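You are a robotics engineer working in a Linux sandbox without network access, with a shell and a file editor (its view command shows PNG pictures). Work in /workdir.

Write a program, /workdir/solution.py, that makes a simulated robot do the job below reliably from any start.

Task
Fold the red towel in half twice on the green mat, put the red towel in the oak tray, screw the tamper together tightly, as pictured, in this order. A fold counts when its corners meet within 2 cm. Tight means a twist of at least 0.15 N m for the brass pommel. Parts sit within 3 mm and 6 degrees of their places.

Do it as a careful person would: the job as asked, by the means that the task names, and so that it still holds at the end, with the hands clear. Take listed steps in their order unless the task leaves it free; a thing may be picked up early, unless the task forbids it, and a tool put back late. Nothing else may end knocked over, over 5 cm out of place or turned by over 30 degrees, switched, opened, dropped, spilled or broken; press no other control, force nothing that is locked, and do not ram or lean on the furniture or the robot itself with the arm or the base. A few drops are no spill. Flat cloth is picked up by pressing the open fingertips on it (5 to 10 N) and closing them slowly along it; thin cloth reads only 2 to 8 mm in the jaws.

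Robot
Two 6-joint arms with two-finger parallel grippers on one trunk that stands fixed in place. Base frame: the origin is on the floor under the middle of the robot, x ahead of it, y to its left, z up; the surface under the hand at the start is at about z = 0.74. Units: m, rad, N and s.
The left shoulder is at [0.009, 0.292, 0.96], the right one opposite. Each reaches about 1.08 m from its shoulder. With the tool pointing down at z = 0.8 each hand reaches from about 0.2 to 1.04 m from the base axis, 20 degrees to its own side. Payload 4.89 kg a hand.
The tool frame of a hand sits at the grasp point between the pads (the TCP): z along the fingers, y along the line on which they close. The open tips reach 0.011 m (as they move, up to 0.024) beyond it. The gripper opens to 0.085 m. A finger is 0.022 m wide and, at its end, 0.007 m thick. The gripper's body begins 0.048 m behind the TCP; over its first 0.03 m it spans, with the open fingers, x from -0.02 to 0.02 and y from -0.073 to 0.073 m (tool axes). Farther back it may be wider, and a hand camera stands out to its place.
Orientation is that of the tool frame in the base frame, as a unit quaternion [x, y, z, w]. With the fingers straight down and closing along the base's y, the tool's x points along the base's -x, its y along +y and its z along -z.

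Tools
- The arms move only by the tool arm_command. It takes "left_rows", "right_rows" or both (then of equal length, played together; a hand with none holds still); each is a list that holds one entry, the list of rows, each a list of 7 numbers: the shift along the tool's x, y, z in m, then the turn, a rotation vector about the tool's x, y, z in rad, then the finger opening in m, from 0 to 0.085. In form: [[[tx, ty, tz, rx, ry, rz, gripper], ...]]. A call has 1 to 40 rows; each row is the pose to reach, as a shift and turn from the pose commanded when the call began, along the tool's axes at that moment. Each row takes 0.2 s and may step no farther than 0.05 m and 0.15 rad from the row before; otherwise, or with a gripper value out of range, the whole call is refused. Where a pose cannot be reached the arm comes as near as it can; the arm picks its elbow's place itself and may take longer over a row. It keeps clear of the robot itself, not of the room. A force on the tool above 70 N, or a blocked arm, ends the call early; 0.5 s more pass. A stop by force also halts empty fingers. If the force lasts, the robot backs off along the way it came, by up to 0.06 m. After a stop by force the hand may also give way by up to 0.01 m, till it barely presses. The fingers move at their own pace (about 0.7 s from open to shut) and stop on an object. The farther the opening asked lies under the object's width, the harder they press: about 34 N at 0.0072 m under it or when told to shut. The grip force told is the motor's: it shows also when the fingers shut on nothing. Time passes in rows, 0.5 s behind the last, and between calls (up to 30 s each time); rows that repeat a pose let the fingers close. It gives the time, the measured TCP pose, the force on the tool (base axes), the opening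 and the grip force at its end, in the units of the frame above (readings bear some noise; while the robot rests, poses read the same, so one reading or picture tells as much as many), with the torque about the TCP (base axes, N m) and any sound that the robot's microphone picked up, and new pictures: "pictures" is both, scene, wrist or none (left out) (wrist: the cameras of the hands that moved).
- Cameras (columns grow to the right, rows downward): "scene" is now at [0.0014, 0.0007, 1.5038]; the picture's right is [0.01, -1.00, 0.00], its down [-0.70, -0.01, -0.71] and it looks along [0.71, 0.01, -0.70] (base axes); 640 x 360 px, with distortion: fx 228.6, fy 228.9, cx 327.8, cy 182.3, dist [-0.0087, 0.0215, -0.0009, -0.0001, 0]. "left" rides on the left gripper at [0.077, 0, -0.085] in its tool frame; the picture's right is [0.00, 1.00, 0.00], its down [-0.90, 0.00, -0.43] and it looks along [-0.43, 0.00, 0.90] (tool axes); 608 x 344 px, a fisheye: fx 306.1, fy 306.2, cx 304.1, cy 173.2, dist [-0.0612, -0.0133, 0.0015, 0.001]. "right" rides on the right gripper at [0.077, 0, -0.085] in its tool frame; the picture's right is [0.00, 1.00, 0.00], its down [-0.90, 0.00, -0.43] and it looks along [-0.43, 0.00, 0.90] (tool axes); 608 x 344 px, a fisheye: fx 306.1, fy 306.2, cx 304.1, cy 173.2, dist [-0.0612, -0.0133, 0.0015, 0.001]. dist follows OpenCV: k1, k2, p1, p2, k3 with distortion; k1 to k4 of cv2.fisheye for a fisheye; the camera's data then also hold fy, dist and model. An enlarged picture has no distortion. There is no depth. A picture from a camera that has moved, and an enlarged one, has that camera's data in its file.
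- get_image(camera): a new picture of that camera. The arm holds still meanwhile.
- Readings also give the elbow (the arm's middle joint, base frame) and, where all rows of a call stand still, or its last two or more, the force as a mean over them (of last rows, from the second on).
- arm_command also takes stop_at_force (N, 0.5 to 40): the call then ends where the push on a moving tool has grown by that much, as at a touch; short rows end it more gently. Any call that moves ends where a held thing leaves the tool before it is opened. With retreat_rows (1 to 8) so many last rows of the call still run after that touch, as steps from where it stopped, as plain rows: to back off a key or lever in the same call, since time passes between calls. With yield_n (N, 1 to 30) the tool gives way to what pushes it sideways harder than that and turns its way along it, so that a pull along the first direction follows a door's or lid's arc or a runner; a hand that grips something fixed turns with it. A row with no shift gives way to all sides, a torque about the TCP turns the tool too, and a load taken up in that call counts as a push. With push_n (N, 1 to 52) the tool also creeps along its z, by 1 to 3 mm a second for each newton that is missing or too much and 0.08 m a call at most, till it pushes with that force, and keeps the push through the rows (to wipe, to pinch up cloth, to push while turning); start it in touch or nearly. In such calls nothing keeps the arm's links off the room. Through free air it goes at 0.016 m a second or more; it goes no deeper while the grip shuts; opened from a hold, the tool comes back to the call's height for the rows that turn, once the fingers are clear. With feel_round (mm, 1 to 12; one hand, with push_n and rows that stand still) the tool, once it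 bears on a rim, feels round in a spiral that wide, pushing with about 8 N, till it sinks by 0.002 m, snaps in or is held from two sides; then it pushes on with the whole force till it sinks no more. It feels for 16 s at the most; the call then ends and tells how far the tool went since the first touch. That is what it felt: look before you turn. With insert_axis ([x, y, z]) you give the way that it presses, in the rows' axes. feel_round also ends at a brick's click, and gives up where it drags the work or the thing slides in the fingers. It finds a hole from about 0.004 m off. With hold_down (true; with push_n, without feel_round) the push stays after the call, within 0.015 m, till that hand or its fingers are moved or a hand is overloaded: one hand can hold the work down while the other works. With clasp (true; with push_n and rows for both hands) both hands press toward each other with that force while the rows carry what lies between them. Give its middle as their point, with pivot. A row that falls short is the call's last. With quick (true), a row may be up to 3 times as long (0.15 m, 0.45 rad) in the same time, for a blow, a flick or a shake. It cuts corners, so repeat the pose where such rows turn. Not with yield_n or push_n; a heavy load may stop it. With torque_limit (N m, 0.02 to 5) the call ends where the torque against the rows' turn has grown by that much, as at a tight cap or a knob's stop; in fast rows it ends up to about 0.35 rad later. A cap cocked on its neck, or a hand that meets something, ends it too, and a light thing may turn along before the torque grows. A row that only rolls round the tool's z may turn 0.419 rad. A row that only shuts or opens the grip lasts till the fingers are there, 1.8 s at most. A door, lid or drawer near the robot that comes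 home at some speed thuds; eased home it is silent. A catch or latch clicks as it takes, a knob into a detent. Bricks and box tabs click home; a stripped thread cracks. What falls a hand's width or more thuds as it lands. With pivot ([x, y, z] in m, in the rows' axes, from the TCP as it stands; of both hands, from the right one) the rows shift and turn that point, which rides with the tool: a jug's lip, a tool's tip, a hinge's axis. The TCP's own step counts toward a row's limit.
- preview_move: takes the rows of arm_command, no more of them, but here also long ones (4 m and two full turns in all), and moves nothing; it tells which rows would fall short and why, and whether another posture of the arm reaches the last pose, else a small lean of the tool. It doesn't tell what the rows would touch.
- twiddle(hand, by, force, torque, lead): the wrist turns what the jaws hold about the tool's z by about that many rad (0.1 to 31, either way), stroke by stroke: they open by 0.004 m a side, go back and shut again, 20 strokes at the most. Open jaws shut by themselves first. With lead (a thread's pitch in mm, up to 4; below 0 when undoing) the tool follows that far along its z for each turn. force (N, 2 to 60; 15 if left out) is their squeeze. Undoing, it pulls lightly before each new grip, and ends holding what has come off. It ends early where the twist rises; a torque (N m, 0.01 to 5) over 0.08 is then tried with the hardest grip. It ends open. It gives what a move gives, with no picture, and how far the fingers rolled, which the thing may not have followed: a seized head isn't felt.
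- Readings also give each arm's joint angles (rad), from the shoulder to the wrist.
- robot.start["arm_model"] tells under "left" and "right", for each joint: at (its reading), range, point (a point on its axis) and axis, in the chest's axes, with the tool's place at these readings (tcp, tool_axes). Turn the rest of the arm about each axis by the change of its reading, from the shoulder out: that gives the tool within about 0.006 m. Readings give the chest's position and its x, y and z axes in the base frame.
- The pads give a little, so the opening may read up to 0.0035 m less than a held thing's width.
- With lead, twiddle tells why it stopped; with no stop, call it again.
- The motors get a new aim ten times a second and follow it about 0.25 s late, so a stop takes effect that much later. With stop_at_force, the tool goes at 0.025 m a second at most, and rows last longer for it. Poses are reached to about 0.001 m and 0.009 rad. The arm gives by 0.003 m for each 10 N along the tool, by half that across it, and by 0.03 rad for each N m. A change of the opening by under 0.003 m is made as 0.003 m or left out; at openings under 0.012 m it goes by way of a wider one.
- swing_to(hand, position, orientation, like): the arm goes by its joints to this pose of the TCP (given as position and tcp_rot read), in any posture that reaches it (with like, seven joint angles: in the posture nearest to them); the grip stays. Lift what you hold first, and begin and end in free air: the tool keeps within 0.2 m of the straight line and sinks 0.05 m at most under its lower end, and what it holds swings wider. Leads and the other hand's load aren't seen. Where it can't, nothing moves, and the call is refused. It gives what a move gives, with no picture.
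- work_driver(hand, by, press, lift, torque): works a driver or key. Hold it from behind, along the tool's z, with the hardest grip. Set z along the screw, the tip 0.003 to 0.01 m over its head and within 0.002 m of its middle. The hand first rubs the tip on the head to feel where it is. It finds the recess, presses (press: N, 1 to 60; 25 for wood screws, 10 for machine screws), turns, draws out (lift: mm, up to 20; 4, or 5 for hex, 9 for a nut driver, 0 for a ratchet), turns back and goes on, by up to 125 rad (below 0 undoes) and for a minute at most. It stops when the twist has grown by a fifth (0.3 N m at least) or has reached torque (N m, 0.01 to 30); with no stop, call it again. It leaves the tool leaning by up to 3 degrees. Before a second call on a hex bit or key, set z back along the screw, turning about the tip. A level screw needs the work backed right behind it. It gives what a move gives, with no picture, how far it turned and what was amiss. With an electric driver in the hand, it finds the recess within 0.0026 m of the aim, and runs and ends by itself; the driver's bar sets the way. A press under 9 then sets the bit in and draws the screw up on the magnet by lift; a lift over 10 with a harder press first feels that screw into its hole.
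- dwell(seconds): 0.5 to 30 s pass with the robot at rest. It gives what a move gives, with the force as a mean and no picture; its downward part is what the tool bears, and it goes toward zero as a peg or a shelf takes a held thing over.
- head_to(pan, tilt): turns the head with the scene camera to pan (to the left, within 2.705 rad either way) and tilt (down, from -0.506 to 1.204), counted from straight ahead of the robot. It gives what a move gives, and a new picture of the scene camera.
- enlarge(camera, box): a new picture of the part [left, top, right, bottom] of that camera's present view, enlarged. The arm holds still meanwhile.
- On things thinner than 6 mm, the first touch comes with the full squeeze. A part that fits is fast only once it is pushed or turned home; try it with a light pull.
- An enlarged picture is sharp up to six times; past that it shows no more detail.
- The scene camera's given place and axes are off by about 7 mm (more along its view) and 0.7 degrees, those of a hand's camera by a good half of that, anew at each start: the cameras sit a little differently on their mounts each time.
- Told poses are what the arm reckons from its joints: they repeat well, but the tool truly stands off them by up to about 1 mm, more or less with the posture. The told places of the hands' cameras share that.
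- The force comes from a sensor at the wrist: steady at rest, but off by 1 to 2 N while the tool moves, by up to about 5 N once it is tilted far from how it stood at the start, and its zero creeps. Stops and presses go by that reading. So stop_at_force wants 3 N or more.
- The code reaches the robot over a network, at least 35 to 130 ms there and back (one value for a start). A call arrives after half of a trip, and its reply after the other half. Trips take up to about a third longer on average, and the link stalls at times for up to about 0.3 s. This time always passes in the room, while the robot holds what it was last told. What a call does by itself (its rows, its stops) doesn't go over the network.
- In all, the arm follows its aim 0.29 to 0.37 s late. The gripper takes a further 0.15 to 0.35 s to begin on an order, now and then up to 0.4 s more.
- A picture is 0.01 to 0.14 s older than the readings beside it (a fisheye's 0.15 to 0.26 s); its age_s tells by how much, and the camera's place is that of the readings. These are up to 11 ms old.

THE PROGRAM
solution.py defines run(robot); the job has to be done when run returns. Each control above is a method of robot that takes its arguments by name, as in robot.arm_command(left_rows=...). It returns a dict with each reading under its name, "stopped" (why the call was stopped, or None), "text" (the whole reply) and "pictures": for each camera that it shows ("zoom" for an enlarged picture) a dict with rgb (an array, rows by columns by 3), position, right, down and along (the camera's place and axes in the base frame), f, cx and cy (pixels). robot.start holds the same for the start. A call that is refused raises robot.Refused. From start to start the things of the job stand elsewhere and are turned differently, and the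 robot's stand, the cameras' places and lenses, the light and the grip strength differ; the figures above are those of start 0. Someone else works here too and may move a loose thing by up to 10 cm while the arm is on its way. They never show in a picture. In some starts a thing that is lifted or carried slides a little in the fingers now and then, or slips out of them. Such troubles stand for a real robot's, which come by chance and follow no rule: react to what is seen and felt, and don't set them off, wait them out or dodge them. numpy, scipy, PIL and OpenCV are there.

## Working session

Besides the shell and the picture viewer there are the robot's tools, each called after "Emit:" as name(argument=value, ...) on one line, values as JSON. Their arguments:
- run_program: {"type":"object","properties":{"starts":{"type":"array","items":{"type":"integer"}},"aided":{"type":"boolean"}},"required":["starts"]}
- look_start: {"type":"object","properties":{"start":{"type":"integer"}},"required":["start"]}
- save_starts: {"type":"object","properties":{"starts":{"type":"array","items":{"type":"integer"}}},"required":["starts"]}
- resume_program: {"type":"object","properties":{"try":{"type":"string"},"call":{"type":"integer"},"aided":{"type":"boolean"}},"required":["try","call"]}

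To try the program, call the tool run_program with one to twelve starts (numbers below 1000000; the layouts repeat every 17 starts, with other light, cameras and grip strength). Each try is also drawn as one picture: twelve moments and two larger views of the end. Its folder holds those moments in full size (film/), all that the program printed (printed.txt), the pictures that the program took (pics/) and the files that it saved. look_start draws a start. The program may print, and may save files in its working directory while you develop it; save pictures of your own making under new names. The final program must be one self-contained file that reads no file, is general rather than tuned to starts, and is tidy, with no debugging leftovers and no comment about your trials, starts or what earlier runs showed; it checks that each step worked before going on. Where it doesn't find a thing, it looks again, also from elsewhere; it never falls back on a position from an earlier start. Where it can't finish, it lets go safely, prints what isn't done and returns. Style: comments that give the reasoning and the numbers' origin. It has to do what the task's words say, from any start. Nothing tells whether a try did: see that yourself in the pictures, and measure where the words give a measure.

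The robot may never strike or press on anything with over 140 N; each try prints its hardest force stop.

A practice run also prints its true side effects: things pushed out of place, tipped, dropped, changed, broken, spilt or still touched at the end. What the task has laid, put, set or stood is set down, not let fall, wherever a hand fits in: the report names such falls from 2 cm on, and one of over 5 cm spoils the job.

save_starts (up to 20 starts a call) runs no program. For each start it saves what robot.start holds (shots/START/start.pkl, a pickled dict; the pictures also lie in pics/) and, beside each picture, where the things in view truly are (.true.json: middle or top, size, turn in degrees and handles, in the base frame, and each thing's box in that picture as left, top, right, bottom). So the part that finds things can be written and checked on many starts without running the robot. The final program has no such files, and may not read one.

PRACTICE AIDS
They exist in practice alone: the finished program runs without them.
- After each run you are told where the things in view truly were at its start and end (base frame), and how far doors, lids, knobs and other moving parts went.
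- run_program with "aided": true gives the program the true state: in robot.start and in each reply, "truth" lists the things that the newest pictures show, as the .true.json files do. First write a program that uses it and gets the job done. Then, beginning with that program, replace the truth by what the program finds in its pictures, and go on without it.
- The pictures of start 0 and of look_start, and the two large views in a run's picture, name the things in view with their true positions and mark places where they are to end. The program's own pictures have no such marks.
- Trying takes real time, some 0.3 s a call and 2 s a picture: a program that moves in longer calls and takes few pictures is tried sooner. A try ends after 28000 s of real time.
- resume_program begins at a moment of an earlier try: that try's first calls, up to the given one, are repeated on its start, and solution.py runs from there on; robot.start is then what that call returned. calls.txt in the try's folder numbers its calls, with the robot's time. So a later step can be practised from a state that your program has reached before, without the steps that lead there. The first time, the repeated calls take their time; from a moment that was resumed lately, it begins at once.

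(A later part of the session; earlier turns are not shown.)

View /tmp/m.png

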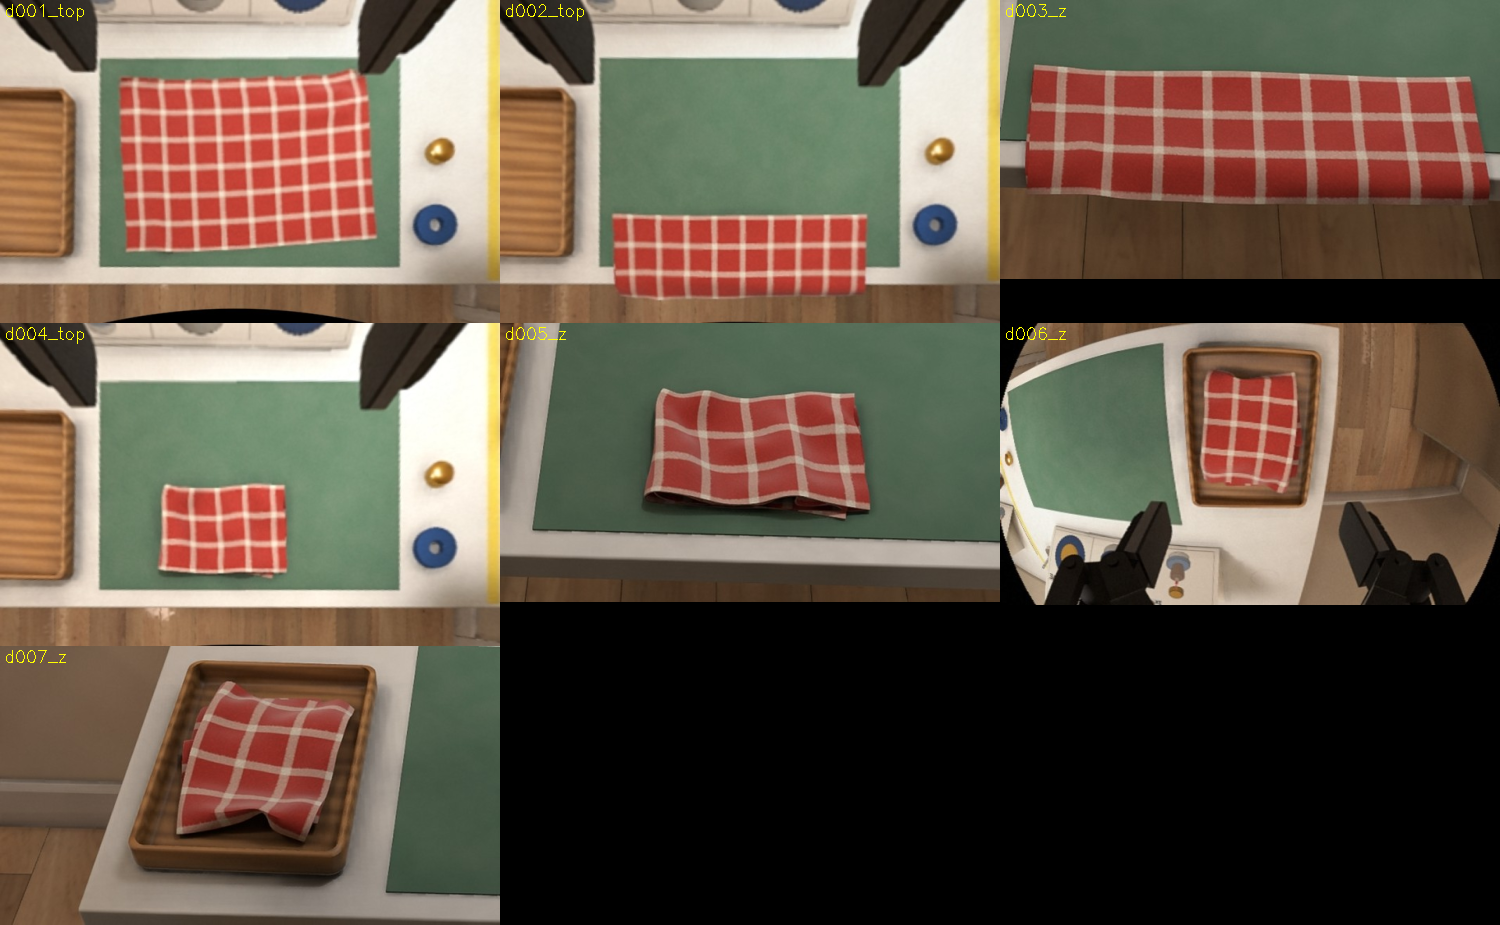

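```bash
cd /workdir; ls; ls dev; cat build.sh; wc -l dev/*.py; cat dev/a_head.py dev/dbg.py dev/b_motion.py
```

```text
__pycache__
build.sh
dev
m.png
m2.png
m_right.png
m_scene.png
pics
runs
shots
solution.py
start0
a_head.py
b_motion.py
base0.py
c_cam.py
claims
d_cell.py
dbg.py
e_look.py
exp1.py
exp2.py
exp3.txt
exp4.txt
exp5.txt
exp6.txt
exputil.py
f_cloth.py
g_fold.py
kin.py
ktest.py
mont.py
old
pinches.py
short.py
show.sh
tools.py
truth.py
vis0.py
x_common.txt
z_run.py
zz.txt
#!/bin/bash
cd /workdir/dev; cat a_head.py dbg.py [b-y]_*.py ${1:-z_run.py} > ../solution.py; python3 -m py_compile ../solution.py
   50 dev/a_head.py
  140 dev/b_motion.py
   48 dev/base0.py
   69 dev/c_cam.py
  151 dev/d_cell.py
   35 dev/dbg.py
  129 dev/e_look.py
   76 dev/exp1.py
   16 dev/exp2.py
   44 dev/exputil.py
  267 dev/f_cloth.py
  190 dev/g_fold.py
   43 dev/kin.py
   20 dev/ktest.py
   17 dev/mont.py
   17 dev/pinches.py
   14 dev/short.py
   10 dev/tools.py
   16 dev/truth.py
   18 dev/vis0.py
   16 dev/z_run.py
 1386 total
import copy
import itertools

import cv2
import numpy as np
from scipy import ndimage, optimize
from scipy.spatial.transform import Rotation as Rot

HANDS = ("left", "right")
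SIDE = {"left": 1.0, "right": -1.0}          # sign of y on each hand's own side
OTHER = {"left": "right", "right": "left"}
UP = np.array([0.0, 0.0, 1.0])


class Trouble(Exception):
    """A step cannot be finished; the text says why."""


class Mishap(Trouble):
    """An attempt went wrong in a way that a fresh attempt can mend."""


def unit(v):
    v = np.asarray(v, float)
    return v / (np.linalg.norm(v) + 1e-12)


def wrap(angle, period=2 * np.pi):
    return (angle + period / 2) % period - period / 2


def heading(v):
    return float(np.arctan2(v[1], v[0]))


def bearing(angle):
    return np.array([np.cos(angle), np.sin(angle)])


def at(xy, z):
    return np.array([xy[0], xy[1], z], float)


def down(yaw=0.0, nod=0.0):
    """Fingers down. At yaw 0 they close along the base's y and the camera is on the robot's
    side. nod swings the fingers away from the camera about their closing line, so both
    fingertips stay equally high."""
    return Rot.from_rotvec([0, 0, yaw]) * Rot.from_quat([0, 1, 0, 0]) * Rot.from_rotvec([0, -nod, 0])


import time as _time, pickle as _pickle
_T0=_time.time()
def LOG(*a):
    with open('log.txt','a') as f:
        f.write(' '.join(str(np.round(x,3).tolist()) if isinstance(x,(np.ndarray,float,np.floating)) else str(x) for x in a)+'\n')
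_N=[0]
def SAVE(name,im):
    _N[0]+=1
    cv2.imwrite(f'd{_N[0]:03d}_{name}.jpg',im[...,::-1] if im.ndim==3 else im,[cv2.IMWRITE_JPEG_QUALITY,90])
_TRUTH={}
def TRUE(reply,name):
    for t in reply.get('truth',[]): _TRUTH[t['name']]=t
    return _TRUTH.get(name)
def TW(a,tag):
    t=TRUE(a.reply,'red towel')
    LOG(f"[{a.reply['clock']:.0f}s/{_time.time()-_T0:.0f}]",tag,*( (t['own_corners'],t['lies_open']) if t else ()),'|',*[x for h in HANDS for x in (np.array(a.reply[h+'_position'])+a.measured(h)[1].apply([0,0,.024]),float(round(a.width(h)*1000,1)))], 'STOP '+str(a.reply['stopped'])[:160] if a.reply['stopped'] else '', 'SHORT' if 'out of reach' in a.reply['text'] or 'short' in a.reply['text'] else '')
    if 'short' in a.reply['text'] or 'out of reach' in a.reply['text']: LOG('    TEXT',[l[:200] for l in a.reply['text'].split('\n') if 'short' in l or 'reach' in l])
    return t and np.array(t['own_corners'])
def KEEP(cell,top):
    C=TW(cell.arms,'look'); SAVE('top',top.rgb)
    cv2.imwrite(f'k{_N[0]:03d}.png',top.rgb[...,::-1])
    with open(f'k{_N[0]:03d}.txt','w') as f: f.write(repr(dict(C=None if C is None else C.tolist(),mat=[cell.mat.centre.tolist(),cell.mat.half.tolist(),float(cell.mat.yaw)])))
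    top.n=_N[0]
def AID(cell,tips):
    C=np.array(_TRUTH['red towel']['own_corners'])
    for t in tips: t.corner=float(np.linalg.norm(C[:,:2]-t.xy,axis=1).min()<0.012)
def MARK(top,tips,pinches):
    im=top.rgb.copy(); P=lambda xy: tuple(int(round(v)) for v in top.plan.to_cell(xy))
    cv2.drawContours(im,cv2.findContours(top.mask.astype(np.uint8),0,1)[0],-1,(255,255,0),1)
    for t in tips: cv2.circle(im,P(t.xy),int(3+5*max(t.corner,0)),(0,255,255),1)
    for p in pinches:
        d=bearing(p.yaw+np.pi/2)*p.gap/2; cv2.line(im,P(p.xy-d),P(p.xy+d),(0,0,255),2)
    if 'red towel' in _TRUTH:
        for i,c in enumerate(_TRUTH['red towel']['own_corners']): cv2.putText(im,str(i),tuple(np.array(P(np.array(c)))+[-4,4]),0,0.45,(0,0,0),1)
    cv2.imwrite(f'd{top.n:03d}_top.jpg',im[...,::-1])
# ---------------------------------------------------------------------------- motion

class ArmModel:
    """Kinematics from robot.start["arm_model"], to pick poses that the arm can reach."""

    def __init__(self, model, chest):
        self.used = [i for i, a in enumerate(model["axis"]) if np.linalg.norm(a) > 0.5]
        self.home = np.array(model["at"])[self.used]
        self.limits = np.array(model["range"])[self.used]
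        self.points = np.array(model["point"])[self.used] + chest
        self.axes = np.array([unit(model["axis"][i]) for i in self.used])
        self.tcp = np.array(model["tcp"]) + chest
        self.tool = Rot.from_matrix(np.array(model["tool_axes"]).T).as_matrix()

    def forward(self, q):
        turn, shift, points, axes = np.eye(3), np.zeros(3), [], []
        for own, point, axis in zip(Rot.from_rotvec(self.axes * (q - self.home)[:, None]).as_matrix(),
                                    self.points, self.axes):
            points.append(turn @ point + shift)
            axes.append(turn @ axis)
            shift = shift + turn @ (point - own @ point)
            turn = turn @ own
        return turn @ self.tcp + shift, turn @ self.tool, np.array(points), np.array(axes)

    def reaches(self, position, rot, bend=0.3):
        """True if the pose is reached in the start's posture with the elbow bent by `bend`."""
        q, goal = self.home.copy(), rot.as_matrix()
        for _ in range(30):
            tcp, tool, points, axes = self.forward(q)
            error = np.r_[position - tcp, 0.3 * Rot.from_matrix(goal @ tool.T).as_rotvec()]
            if np.linalg.norm(error) < 5e-4:
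                return q[2] > bend and abs(q[4]) > 0.35 and abs(q[5]) < self.limits[5, 1] - 0.1
            jac = np.vstack([np.cross(axes, tcp - points).T, 0.3 * axes.T])
            step = np.linalg.solve(jac.T @ jac + 1e-4 * np.eye(6), jac.T @ error)
            q = np.clip(q + step * min(1.0, 0.5 / np.abs(step).max()), *self.limits.T)
        return False


class Arms:
    """Moves both hands to poses in the base frame and keeps track of what was commanded."""

    def __init__(self, robot):
        self.robot, self.reply = robot, robot.start
        chest = np.array(self.reply["chest position"])
        self.model = {h: ArmModel(self.reply["arm_model"][h], chest) for h in HANDS}
        self.pos = {h: self.measured(h)[0] for h in HANDS}
        self.rot = {h: self.measured(h)[1] for h in HANDS}
        self.gap = {h: min(0.085, self.width(h)) for h in HANDS}

    def measured(self, hand):
        return np.array(self.reply[hand + "_position"]), Rot.from_quat(self.reply[hand + "_tcp_rot"])

    def width(self, hand):
        return self.reply[hand + "_width"]

    def force(self, hand):
        return np.array(self.reply.get(hand + "_mean force", self.reply[hand + "_wrist_force"]))

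    def take_reply(self, reply):
        """After a stop or a press the commanded pose is no longer the last row: where the
        reading differs by more than the arm's accuracy (1 mm, 0.009 rad), go by the reading."""
        self.reply = reply
        for hand in HANDS:
            pos, rot = self.measured(hand)
            if np.linalg.norm(pos - self.pos[hand]) > 0.0015:
                self.pos[hand] = pos
            if (rot.inv() * self.rot[hand]).magnitude() > 0.012:
                self.rot[hand] = rot
        return reply

    def rows(self, paths):
        return {h + "_rows": [[np.r_[self.rot[h].inv().apply(p - self.pos[h]), (self.rot[h].inv() * r).as_rotvec(), g].tolist()
                               for p, r, g in path]] for h, path in paths.items()}

    def play(self, paths, **options):
        """paths: for each hand equally many (position, rotation, opening), one a row."""
        for first in range(0, len(next(iter(paths.values()))), 40):
            part = {h: path[first:first + 40] for h, path in paths.items()}
            reply = self.robot.arm_command(**self.rows(part), **options)
            for hand, path in part.items():
                self.pos[hand], self.rot[hand], self.gap[hand] = path[-1]
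            if self.take_reply(reply)["stopped"]:
                break
        return self.reply

    def paths(self, waypoints, step=0.045):
        """Straight lines through waypoints, each {hand: (position, rotation, opening)}; None
        keeps a value. The hands arrive together. Rows may step 0.05 m and 0.15 rad at most."""
        hands = {h for w in waypoints for h in w}
        now = {h: (self.pos[h], self.rot[h], self.gap[h]) for h in hands}
        paths = {h: [] for h in hands}
        for waypoint in waypoints:
            goal = {h: tuple(old if new is None else new for new, old in
                             zip(waypoint.get(h, (None,) * 3), now[h])) for h in hands}
            shift = {h: np.asarray(goal[h][0], float) - now[h][0] for h in hands}
            turn = {h: (now[h][1].inv() * goal[h][1]).as_rotvec() for h in hands}
            count = max(1, *(int(np.ceil(max(np.linalg.norm(shift[h]) / step, np.linalg.norm(turn[h]) / 0.145)))
                             for h in hands))
            for h in hands:
                paths[h] += [(now[h][0] + shift[h] * k, now[h][1] * Rot.from_rotvec(turn[h] * k), goal[h][2])
                             for k in np.arange(1, count + 1) / count]
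                now[h] = paths[h][-1]
        return paths

    def follow(self, *waypoints, step=0.045, settle=0, **options):
        return self.play({h: p + p[-1:] * settle for h, p in self.paths(waypoints, step).items()}, **options)

    def free(self, *waypoints):
        """Asks the robot whether it can go this way without meeting itself or falling short."""
        paths = {h: p[::-1][::1 + len(p) // 41][::-1] for h, p in self.paths(waypoints).items()}
        text = self.robot.preview_move(**self.rows(paths))["text"]
        if "fall short" in text: LOG('   preview:', text[:150])
        return "fall short" not in text

    def arrive(self, goal, **options):
        """Takes the hands to their poses together, or one after the other if they would meet."""
        singly = [{h: pose} for h, pose in goal.items()]
        for way in ([goal], singly, singly[::-1]):
            if self.free(*way):
                return self.follow(*way, **options)
        return None

    def go(self, hand, position=None, rot=None, gap=None, **options):
        return self.follow({hand: (position, rot, gap)}, **options)

    def leaning(self, hand, position, yaw=0.0, least=0.0):
        """The most upright rotation that reaches there: leaning the fingers away from the
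        shoulder brings the wrist nearer to it."""
        away = unit(np.asarray(position)[:2] - self.model[hand].points[0][:2])
        for lean in np.arange(least, 1.5, 0.08):
            rot = Rot.from_rotvec(lean * np.array([away[1], -away[0], 0])) * down(yaw)
            if self.model[hand].reaches(position, rot, 0.4):
                break
        return rot

    def pose(self, hand, position, yaw=0.0, gap=None):
        position = np.asarray(position, float)
        return position, self.leaning(hand, position, yaw), gap
```

```bash
cd /workdir; cat dev/c_cam.py dev/d_cell.py dev/e_look.py
```

```text
# ---------------------------------------------------------------------------- cameras

class View:
    """A picture with its camera: maps between base-frame points and pixels."""

    def __init__(self, picture):
        self.rgb = picture["rgb"]
        self.origin = np.array(picture["position"], float)
        self.axes = np.array([picture["right"], picture["down"], picture["along"]], float)
        self.focal = np.array([picture["f"], picture.get("fy", picture["f"])])
        self.centre = np.array([picture["cx"], picture["cy"]])
        self.dist = np.array(picture.get("dist", np.zeros(5)), float)
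        self.fisheye = picture.get("model") == "fisheye"

    def remounted(self, tool, error):
        """The same picture from a camera shifted and turned by `error`, given in the tool's axes."""
        view = copy.copy(self)
        view.origin = self.origin + tool.apply(error[:3])
        view.axes = Rot.from_rotvec(tool.apply(error[3:])).apply(self.axes)
        return view

    def pixels(self, points):
        x, y, z = np.moveaxis((np.asarray(points, float) - self.origin) @ self.axes.T, -1, 0)
        k = self.dist
        if self.fisheye:
            r = np.hypot(x, y) + 1e-12
            t = np.arctan2(r, z)
            s = t * (1 + k[0] * t ** 2 + k[1] * t ** 4 + k[2] * t ** 6 + k[3] * t ** 8) / r
            u, v = x * s, y * s
        else:
            x, y = x / np.maximum(z, 1e-3), y / np.maximum(z, 1e-3)
            r2 = x * x + y * y
            s = 1 + k[0] * r2 + k[1] * r2 ** 2 + k[4] * r2 ** 3
            u = x * s + 2 * k[2] * x * y + k[3] * (r2 + 2 * x * x)
            v = y * s + k[2] * (r2 + 2 * y * y) + 2 * k[3] * x * y
        return np.stack([u, v], -1) * self.focal + self.centre

    def rays(self, pixels):
        flat = ((np.asarray(pixels, float).reshape(-1, 1, 2) - self.centre) / self.focal)
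        undo = cv2.fisheye.undistortPoints if self.fisheye else cv2.undistortPoints
        flat = undo(flat, np.eye(3), self.dist).reshape(-1, 2)
        rays = np.c_[flat, np.ones(len(flat))] @ self.axes
        return (rays / np.linalg.norm(rays, axis=1)[:, None]).reshape(np.shape(pixels)[:-1] + (3,))

    def on_level(self, pixels, z):
        rays = self.rays(pixels)
        return self.origin + rays * ((z - self.origin[2]) / rays[..., 2:])

    def sample(self, points, image=None):
        uv = self.pixels(points).astype(np.float32)
        return cv2.remap(self.rgb if image is None else image, uv[..., 0], uv[..., 1], cv2.INTER_LINEAR)


class Plan:
    """A grid on a level plane, as seen from above: rows run toward the robot, columns to its right."""

    def __init__(self, centre, half, z, res=0.001):
        self.corner, self.res, self.z = np.asarray(centre[:2]) + half, res, z
        rows, cols = np.meshgrid(*(np.arange(int(2 * h / res) + 1) for h in half), indexing="ij")
        self.xy = self.corner - np.stack([rows, cols], -1) * res
        self.points = np.concatenate([self.xy, np.full(rows.shape + (1,), z)], -1)

    def to_xy(self, col_row):
        return self.corner - np.asarray(col_row, float)[..., ::-1] * self.res

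    def to_cell(self, xy):
        return ((self.corner - np.asarray(xy)[..., :2]) / self.res)[..., ::-1]




# ---------------------------------------------------------------------------- the work place

TABLE = 0.74            # height of the table, from the task
MAT = TABLE + 0.002     # the mat is a thin sheet on it


def chroma(rgb, blur=0.7):
    """ln(R/G) and ln(B/G): they depend little on shade, and a colour cast only shifts them."""
    logs = np.log(cv2.GaussianBlur(rgb.astype(np.float32), (0, 0), blur) + 3)
    return logs[..., 0] - logs[..., 1], logs[..., 2] - logs[..., 1]


def is_green(rgb):
    """The mat's green exceeds its red and blue by 14 % or more; white things stay under 5 %."""
    return np.maximum(*chroma(rgb, 1.0)) < -0.07


def disk(radius):
    return cv2.getStructuringElement(cv2.MORPH_ELLIPSE, (2 * radius + 1,) * 2)


def morph(mask, operation, radius):
    return cv2.morphologyEx(mask.astype(np.uint8), operation, disk(radius)) > 0


def largest(mask):
    labels, count = ndimage.label(mask)
    return labels == 1 + np.bincount(labels.ravel())[1:].argmax() if count else mask


class Rectangle:
    """A level rectangle; `half` holds its half sides along `yaw` (within 45 degrees of x) and across."""

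    def __init__(self, centre, half, yaw):
        self.centre, self.half, self.yaw = np.array(centre, float), np.array(half, float), yaw
        self.axes = np.array([bearing(yaw), bearing(yaw + np.pi / 2)])

    @classmethod
    def around(cls, points):
        centre, size, degrees = cv2.minAreaRect(np.asarray(points, np.float32) * 1000)
        yaw = wrap(np.radians(degrees), np.pi / 2)
        swapped = round((np.radians(degrees) - yaw) / (np.pi / 2)) % 2
        return cls(np.array(centre) / 1000, np.array(size[::-1] if swapped else size) / 2000, yaw)

    def point(self, along, across):
        return self.centre + np.stack(np.broadcast_arrays(along, across), -1) @ self.axes

    def local(self, xy):
        return (np.asarray(xy)[..., :2] - self.centre) @ self.axes.T

    def depth(self, xy):
        """How far inside the rim these points are."""
        return (self.half - np.abs(self.local(xy))).min(-1)


class Cell:
    """The robot at its table: knows the mat, and where the hand cameras truly sit."""

    def __init__(self, robot):
        self.robot, self.arms = robot, Arms(robot)
        self.mount = {h: np.zeros(6) for h in HANDS}
        self.mat = self.front = None

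    def view(self, hand, picture=None):
        picture = picture or self.robot.get_image(camera=hand)["pictures"][hand]
        return View(picture).remounted(self.arms.measured(hand)[1], self.mount[hand])

    def spot_mat(self):
        """Roughly, with the head; if need be with the hands drawn aside and the head turned."""
        plan = Plan([0.8, 0.0], np.array([0.5, 0.8]), MAT, 0.004)
        picture = self.robot.start["pictures"]["scene"]
        for pan in (0.0, 0.4, -0.4, None):
            green = largest(morph(is_green(View(picture).sample(plan.points)), cv2.MORPH_OPEN, 2))
            if green.sum() * plan.res ** 2 > 0.04:      # at least half a towel's area
                return Rectangle.around(plan.xy[green])
            if pan is None:
                raise Trouble("the green mat is not to be seen")
            self.arms.follow({h: self.arms.pose(h, [0.5, SIDE[h] * 0.45, TABLE + 0.3]) for h in HANDS})
            picture = self.robot.head_to(pan=pan, tilt=0.78)["pictures"]["scene"]

    def survey(self):
        """The hand cameras are some 4 mm and 0.4 degrees off their told mounts. The mat's rim
        must come out the same from every pose, which gives both the mounts and the mat."""
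        arms, mat, shots = self.arms, self.spot_mat(), []
        for along, across, height, yaw in ((0.03, 0.17, 0.25, 3.0), (-0.04, 0.15, 0.22, 1.5), (-0.05, 0.17, 0.30, 0)):
            reply = arms.follow({h: arms.pose(h, at(mat.point(along, SIDE[h] * across), MAT + height),
                                              -SIDE[h] * yaw, 0.085) for h in HANDS}, settle=2, pictures="wrist")
            shots += [(h, View(reply["pictures"][h]), arms.measured(h)[1]) for h in HANDS]
        self.mat, self.mount = fit_mat_and_mounts(mat, shots)
        self.front = table_front(self.mat, [view.remounted(tool, self.mount[h]) for h, view, tool in shots[-2:]])
        LOG('mat', self.mat.centre, self.mat.half * 2, self.mat.yaw, 'front', self.front, 'true', TRUE(self.robot.start, 'green mat'))
        LOG('mount', *[self.mount[h] * 1000 for h in HANDS])


def rim_pixels(view, mat, reach):
    """Pixels on the mat's rim, sought within `reach` of where `mat` has it, with the rim's side."""
    steps, found = np.arange(-reach, reach, 0.0005), []
    for axis in (0, 1):
        for sign in (-1, 1):
            normal = sign * mat.axes[axis]
            starts = mat.centre + normal * mat.half[axis] + np.outer(
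                np.linspace(-0.93, 0.93, 40) * mat.half[1 - axis], mat.axes[1 - axis])
            points = np.concatenate([starts[:, None] + steps[:, None] * normal,
                                     np.full((40, len(steps), 1), MAT)], -1)
            for line, rgb in zip(points, view.sample(points)):
                green = is_green(rgb[None])[0]
                rise = ndimage.gaussian_filter1d(rgb[:, 0].astype(float), 2, order=1)
                k = 12 + rise[12:-12].argmax()
                # Green inside and a far brighter, neutral table outside: not the towel or a finger.
                if green[k - 12:k - 8].all() and rgb[k + 10].min() > 1.25 * rgb[k - 10].max():
                    weight = np.maximum(rise[k - 6:k + 7] - 0.3 * rise[k], 0) + 1e-9
                    found.append(np.r_[view.pixels(np.average(line[k - 6:k + 7], 0, weight)), axis, sign])
    return np.array(found).reshape(-1, 4)


def fit_mat_and_mounts(mat, shots):
    spread = np.tile([0.004] * 3 + [0.007] * 3, 2)
    x = np.r_[np.zeros(12), mat.centre, mat.half, mat.yaw]

    def unpack(x):
        return Rectangle(x[12:14], x[14:16], x[16]), dict(zip(HANDS, x[:12].reshape(2, 6)))

    def misfit(x, rims):
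        mat, mount = unpack(x)
        errors = [x[:12] / spread]
        for (hand, view, tool), rim in zip(shots, rims):
            if len(rim):
                local = mat.local(view.remounted(tool, mount[hand]).on_level(rim[:, :2], MAT))
                axis = rim[:, 2].astype(int)
                errors.append((local[np.arange(len(rim)), axis] * rim[:, 3] - mat.half[axis]) / 0.001)
        return np.concatenate(errors)

    for reach in (0.05, 0.012):
        mat, mount = unpack(x)
        rims = [rim_pixels(view.remounted(tool, mount[hand]), mat, reach) for hand, view, tool in shots]
        if sum(map(len, rims)) < 100:
            raise Trouble("the hand cameras do not show the mat's rim")
        x = optimize.least_squares(misfit, x, args=(rims,), loss="soft_l1", x_scale=0.001).x
    LOG('rim', [len(r) for r in rims], np.percentile(np.abs(misfit(x, rims)[12:]), [50, 90, 99]))
    return unpack(x)


def table_front(mat, views):
    """The table's front edge, in the mat's `along`: where the white before the mat ends."""
    along = -mat.half[0] - np.arange(0.008, 0.15, 0.001)
    xy = mat.point(along[:, None], np.linspace(-1.2, 1.2, 25) * mat.half[1])
    points = np.concatenate([xy, np.full(xy.shape[:2] + (1,), TABLE)], -1)
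    white = np.max([view.sample(points).min(-1) for view in views], 0)
    return along[np.percentile(np.argmax(white < 0.6 * np.median(white[0]), 0), 75).astype(int)]


# ---------------------------------------------------------------------------- seeing the towel

LONG, SHORT = 0.357, 0.247      # the towel's sides, measured on the mat
PLAID = 0.040                   # from stripe to stripe


def red_cloth(rgb, mat_tint, blur=0.7):
    """Against the mat's colour the towel's red adds about 1.0 to ln(R/G) and its cream stripes 0.3.
    Oak, brass and the floor are reddish too, but far poorer in blue."""
    red, blue = np.array(chroma(rgb, blur)) - np.reshape(mat_tint, (2, 1, 1))
    return (red > 0.7) & (blue > -0.15), red > 0.2


def mat_tint(rgb):
    green = is_green(rgb)
    return [np.median(c[green]) for c in chroma(rgb)]


class Top:
    """The towel as one picture shows it, redrawn from straight above at 1 mm a cell."""

    def __init__(self, view, mat, z=MAT + 0.002):
        self.plan = plan = Plan(mat.centre, mat.half + [0.08, 0.14], z)
        self.rgb = view.sample(plan.points)
        inside = mat.depth(plan.xy) > 0.003
        self.red, other = red_cloth(self.rgb, mat_tint(self.rgb))
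        self.red = morph(self.red, cv2.MORPH_OPEN, 1)
        body = largest(morph(self.red, cv2.MORPH_CLOSE, 9))         # bridges the 8 mm stripes
        hems = other & inside & morph(body, cv2.MORPH_DILATE, 12)   # stripes along the outline
        self.mask = ndimage.binary_fill_holes(largest(morph(hems | (body & (self.red | other | ~inside)), cv2.MORPH_OPEN, 2)))
        self.area = self.mask.sum() * plan.res ** 2
        self.cream = np.clip(1 - (chroma(self.rgb)[0] - mat_tint(self.rgb)[0] - 0.3) / 0.7, 0, 1)

    def cells(self, image, xy):
        col_row = self.plan.to_cell(xy)
        return ndimage.map_coordinates(image.astype(np.float32), [col_row[..., 1], col_row[..., 0]], order=1)

    def outline(self):
        """Points 1 mm apart, counterclockwise."""
        contours = cv2.findContours(self.mask.astype(np.uint8), cv2.RETR_EXTERNAL, cv2.CHAIN_APPROX_NONE)[0]
        xy = ndimage.gaussian_filter1d(self.plan.to_xy(contours[0][:, 0]), 1.5, axis=0, mode="wrap")
        arc = np.r_[0, np.cumsum(np.linalg.norm(np.diff(xy, axis=0), axis=1))]
        return np.stack([np.interp(np.arange(0, arc[-1], 0.001), arc, c) for c in xy.T], -1)

    def tips(self):
        """Where the outline turns outward by 40 degrees or more within 15 mm either way."""
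        xy = self.outline()
        ahead, behind = np.roll(xy, -15, 0) - xy, np.roll(xy, 15, 0) - xy
        turn = wrap(np.arctan2(*ahead.T[::-1]) - np.arctan2(*-behind.T[::-1]))
        peaks = np.flatnonzero((turn == ndimage.maximum_filter1d(turn, 31, mode="wrap")) & (turn > 0.7))
        return [squared(Tip(xy[k], unit(unit(ahead[k]) + unit(behind[k])), np.pi - turn[k]), np.roll(xy, -k, 0))
                for k in peaks]

    def tip_near(self, xy):
        """The outline's corner within 3 cm of this place, or None."""
        tips = [tip.xy for tip in self.tips() if np.linalg.norm(tip.xy - xy) < 0.03]
        return min(tips, key=lambda seen: np.linalg.norm(seen - xy), default=None)

    def weave(self):
        """The stripes' direction at each cell as exp(4i * angle), times their contrast."""
        smooth = cv2.GaussianBlur(self.cream, (0, 0), 1.5)
        slope = -cv2.Sobel(smooth, cv2.CV_32F, 0, 1) - 1j * cv2.Sobel(smooth, cv2.CV_32F, 1, 0)
        return slope ** 4 / (np.abs(slope) ** 2 + 1e-9) * morph(self.mask, cv2.MORPH_ERODE, 4)

    def stripes(self, corner, hems):
        """The two families of stripes in the 8 cm square inside a corner whose hems run along `hems`:
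        each one's normal, and how far along it from the corner a stripe lies."""
        steps = np.arange(0.006, 0.087, 0.002)
        offsets = np.stack(np.meshgrid(steps, steps, indexing="ij"), -1) @ hems
        weight = np.outer(*[np.hanning(len(steps))] * 2) * self.cells(self.mask, corner + offsets) + 1e-9
        cream = self.cells(self.cream, corner + offsets)
        cream = (cream - np.average(cream, weights=weight)) * weight / weight.sum()
        normals, places = [], []
        for hem in hems:
            tried = bearing(heading(hem) + np.arange(-0.4, 0.41, 0.01)).T
            waves = np.tensordot(cream, np.exp(2j * np.pi * (offsets @ tried.T) / PLAID))
            best = np.abs(waves).argmax()
            normals.append(tried[best])
            places.append(np.angle(waves[best]) * PLAID / (2 * np.pi))
        return np.array(normals), np.array(places)

    def corner_by_plaid(self, corner, hems, insets):
        """Where the uppermost layer has its corner, if that is within half a plaid of the guess. The
        stripes show it on top of other cloth too; `insets` are their distances from the two hems."""
        for _ in range(2):
            normals, places = self.stripes(corner, hems)
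            corner = corner + np.linalg.solve(normals, wrap(places - insets, PLAID))
        return corner

    def runs_along(self, weave, p, q):
        """1 if a band of cloth beside the line pq has its stripes along and across that line."""
        along = unit(q - p)
        line = p + np.arange(0, np.linalg.norm(q - p), 0.002)[:, None, None] * along
        scores = []
        for side in (-1, 1):
            band = line + side * np.arange(0.006, 0.045, 0.002)[:, None] * [-along[1], along[0]]
            fit = (weave * np.exp(-4j * heading(along))).real
            scores.append(self.cells(fit, band).sum() / (self.cells(np.abs(weave), band).sum() + 1e-6)
                          * self.cells(self.mask, band).mean())
        return max(scores)


class Tip:
    def __init__(self, xy, inward, angle=np.pi / 2):
        self.xy, self.inward, self.angle, self.corner = xy, inward, angle, 0.0


def squared(tip, outline):
    """A corner that curls up looks blunt. If the outline runs off it in two straight hems at about
    a right angle, the corner belongs where they meet."""
    hems = [outline[15:50], outline[-15:-50:-1]]
    ways = [unit(hem[-12:].mean(0) - hem[:12].mean(0)) for hem in hems]
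    if abs(ways[0] @ ways[1]) < 0.5:
        meet = hems[0].mean(0) + ways[0] * np.linalg.solve(np.c_[ways[0], -ways[1]], hems[1].mean(0) - hems[0].mean(0))[0]
        if np.linalg.norm(meet - tip.xy) < 0.015:
            return Tip(meet, unit(ways[0] + ways[1]), np.arccos(ways[0] @ ways[1]))
    return tip


def look_down(cell, along=-0.045, hand="left"):
    """From 0.33 m the camera sees the whole mat short of the fingertips; the other hand stands aside."""
    arms, mat, other = cell.arms, cell.mat, OTHER[hand]
    arms.arrive({hand: arms.pose(hand, at(mat.point(along, SIDE[hand] * 0.02), MAT + 0.33), 0, 0.085),
                 other: arms.pose(other, at(mat.point(-0.06, SIDE[other] * 0.29), MAT + 0.22), 0, 0.04)}, settle=1)
    top = Top(cell.view(hand), mat)
    KEEP(cell, top)
    return top
```

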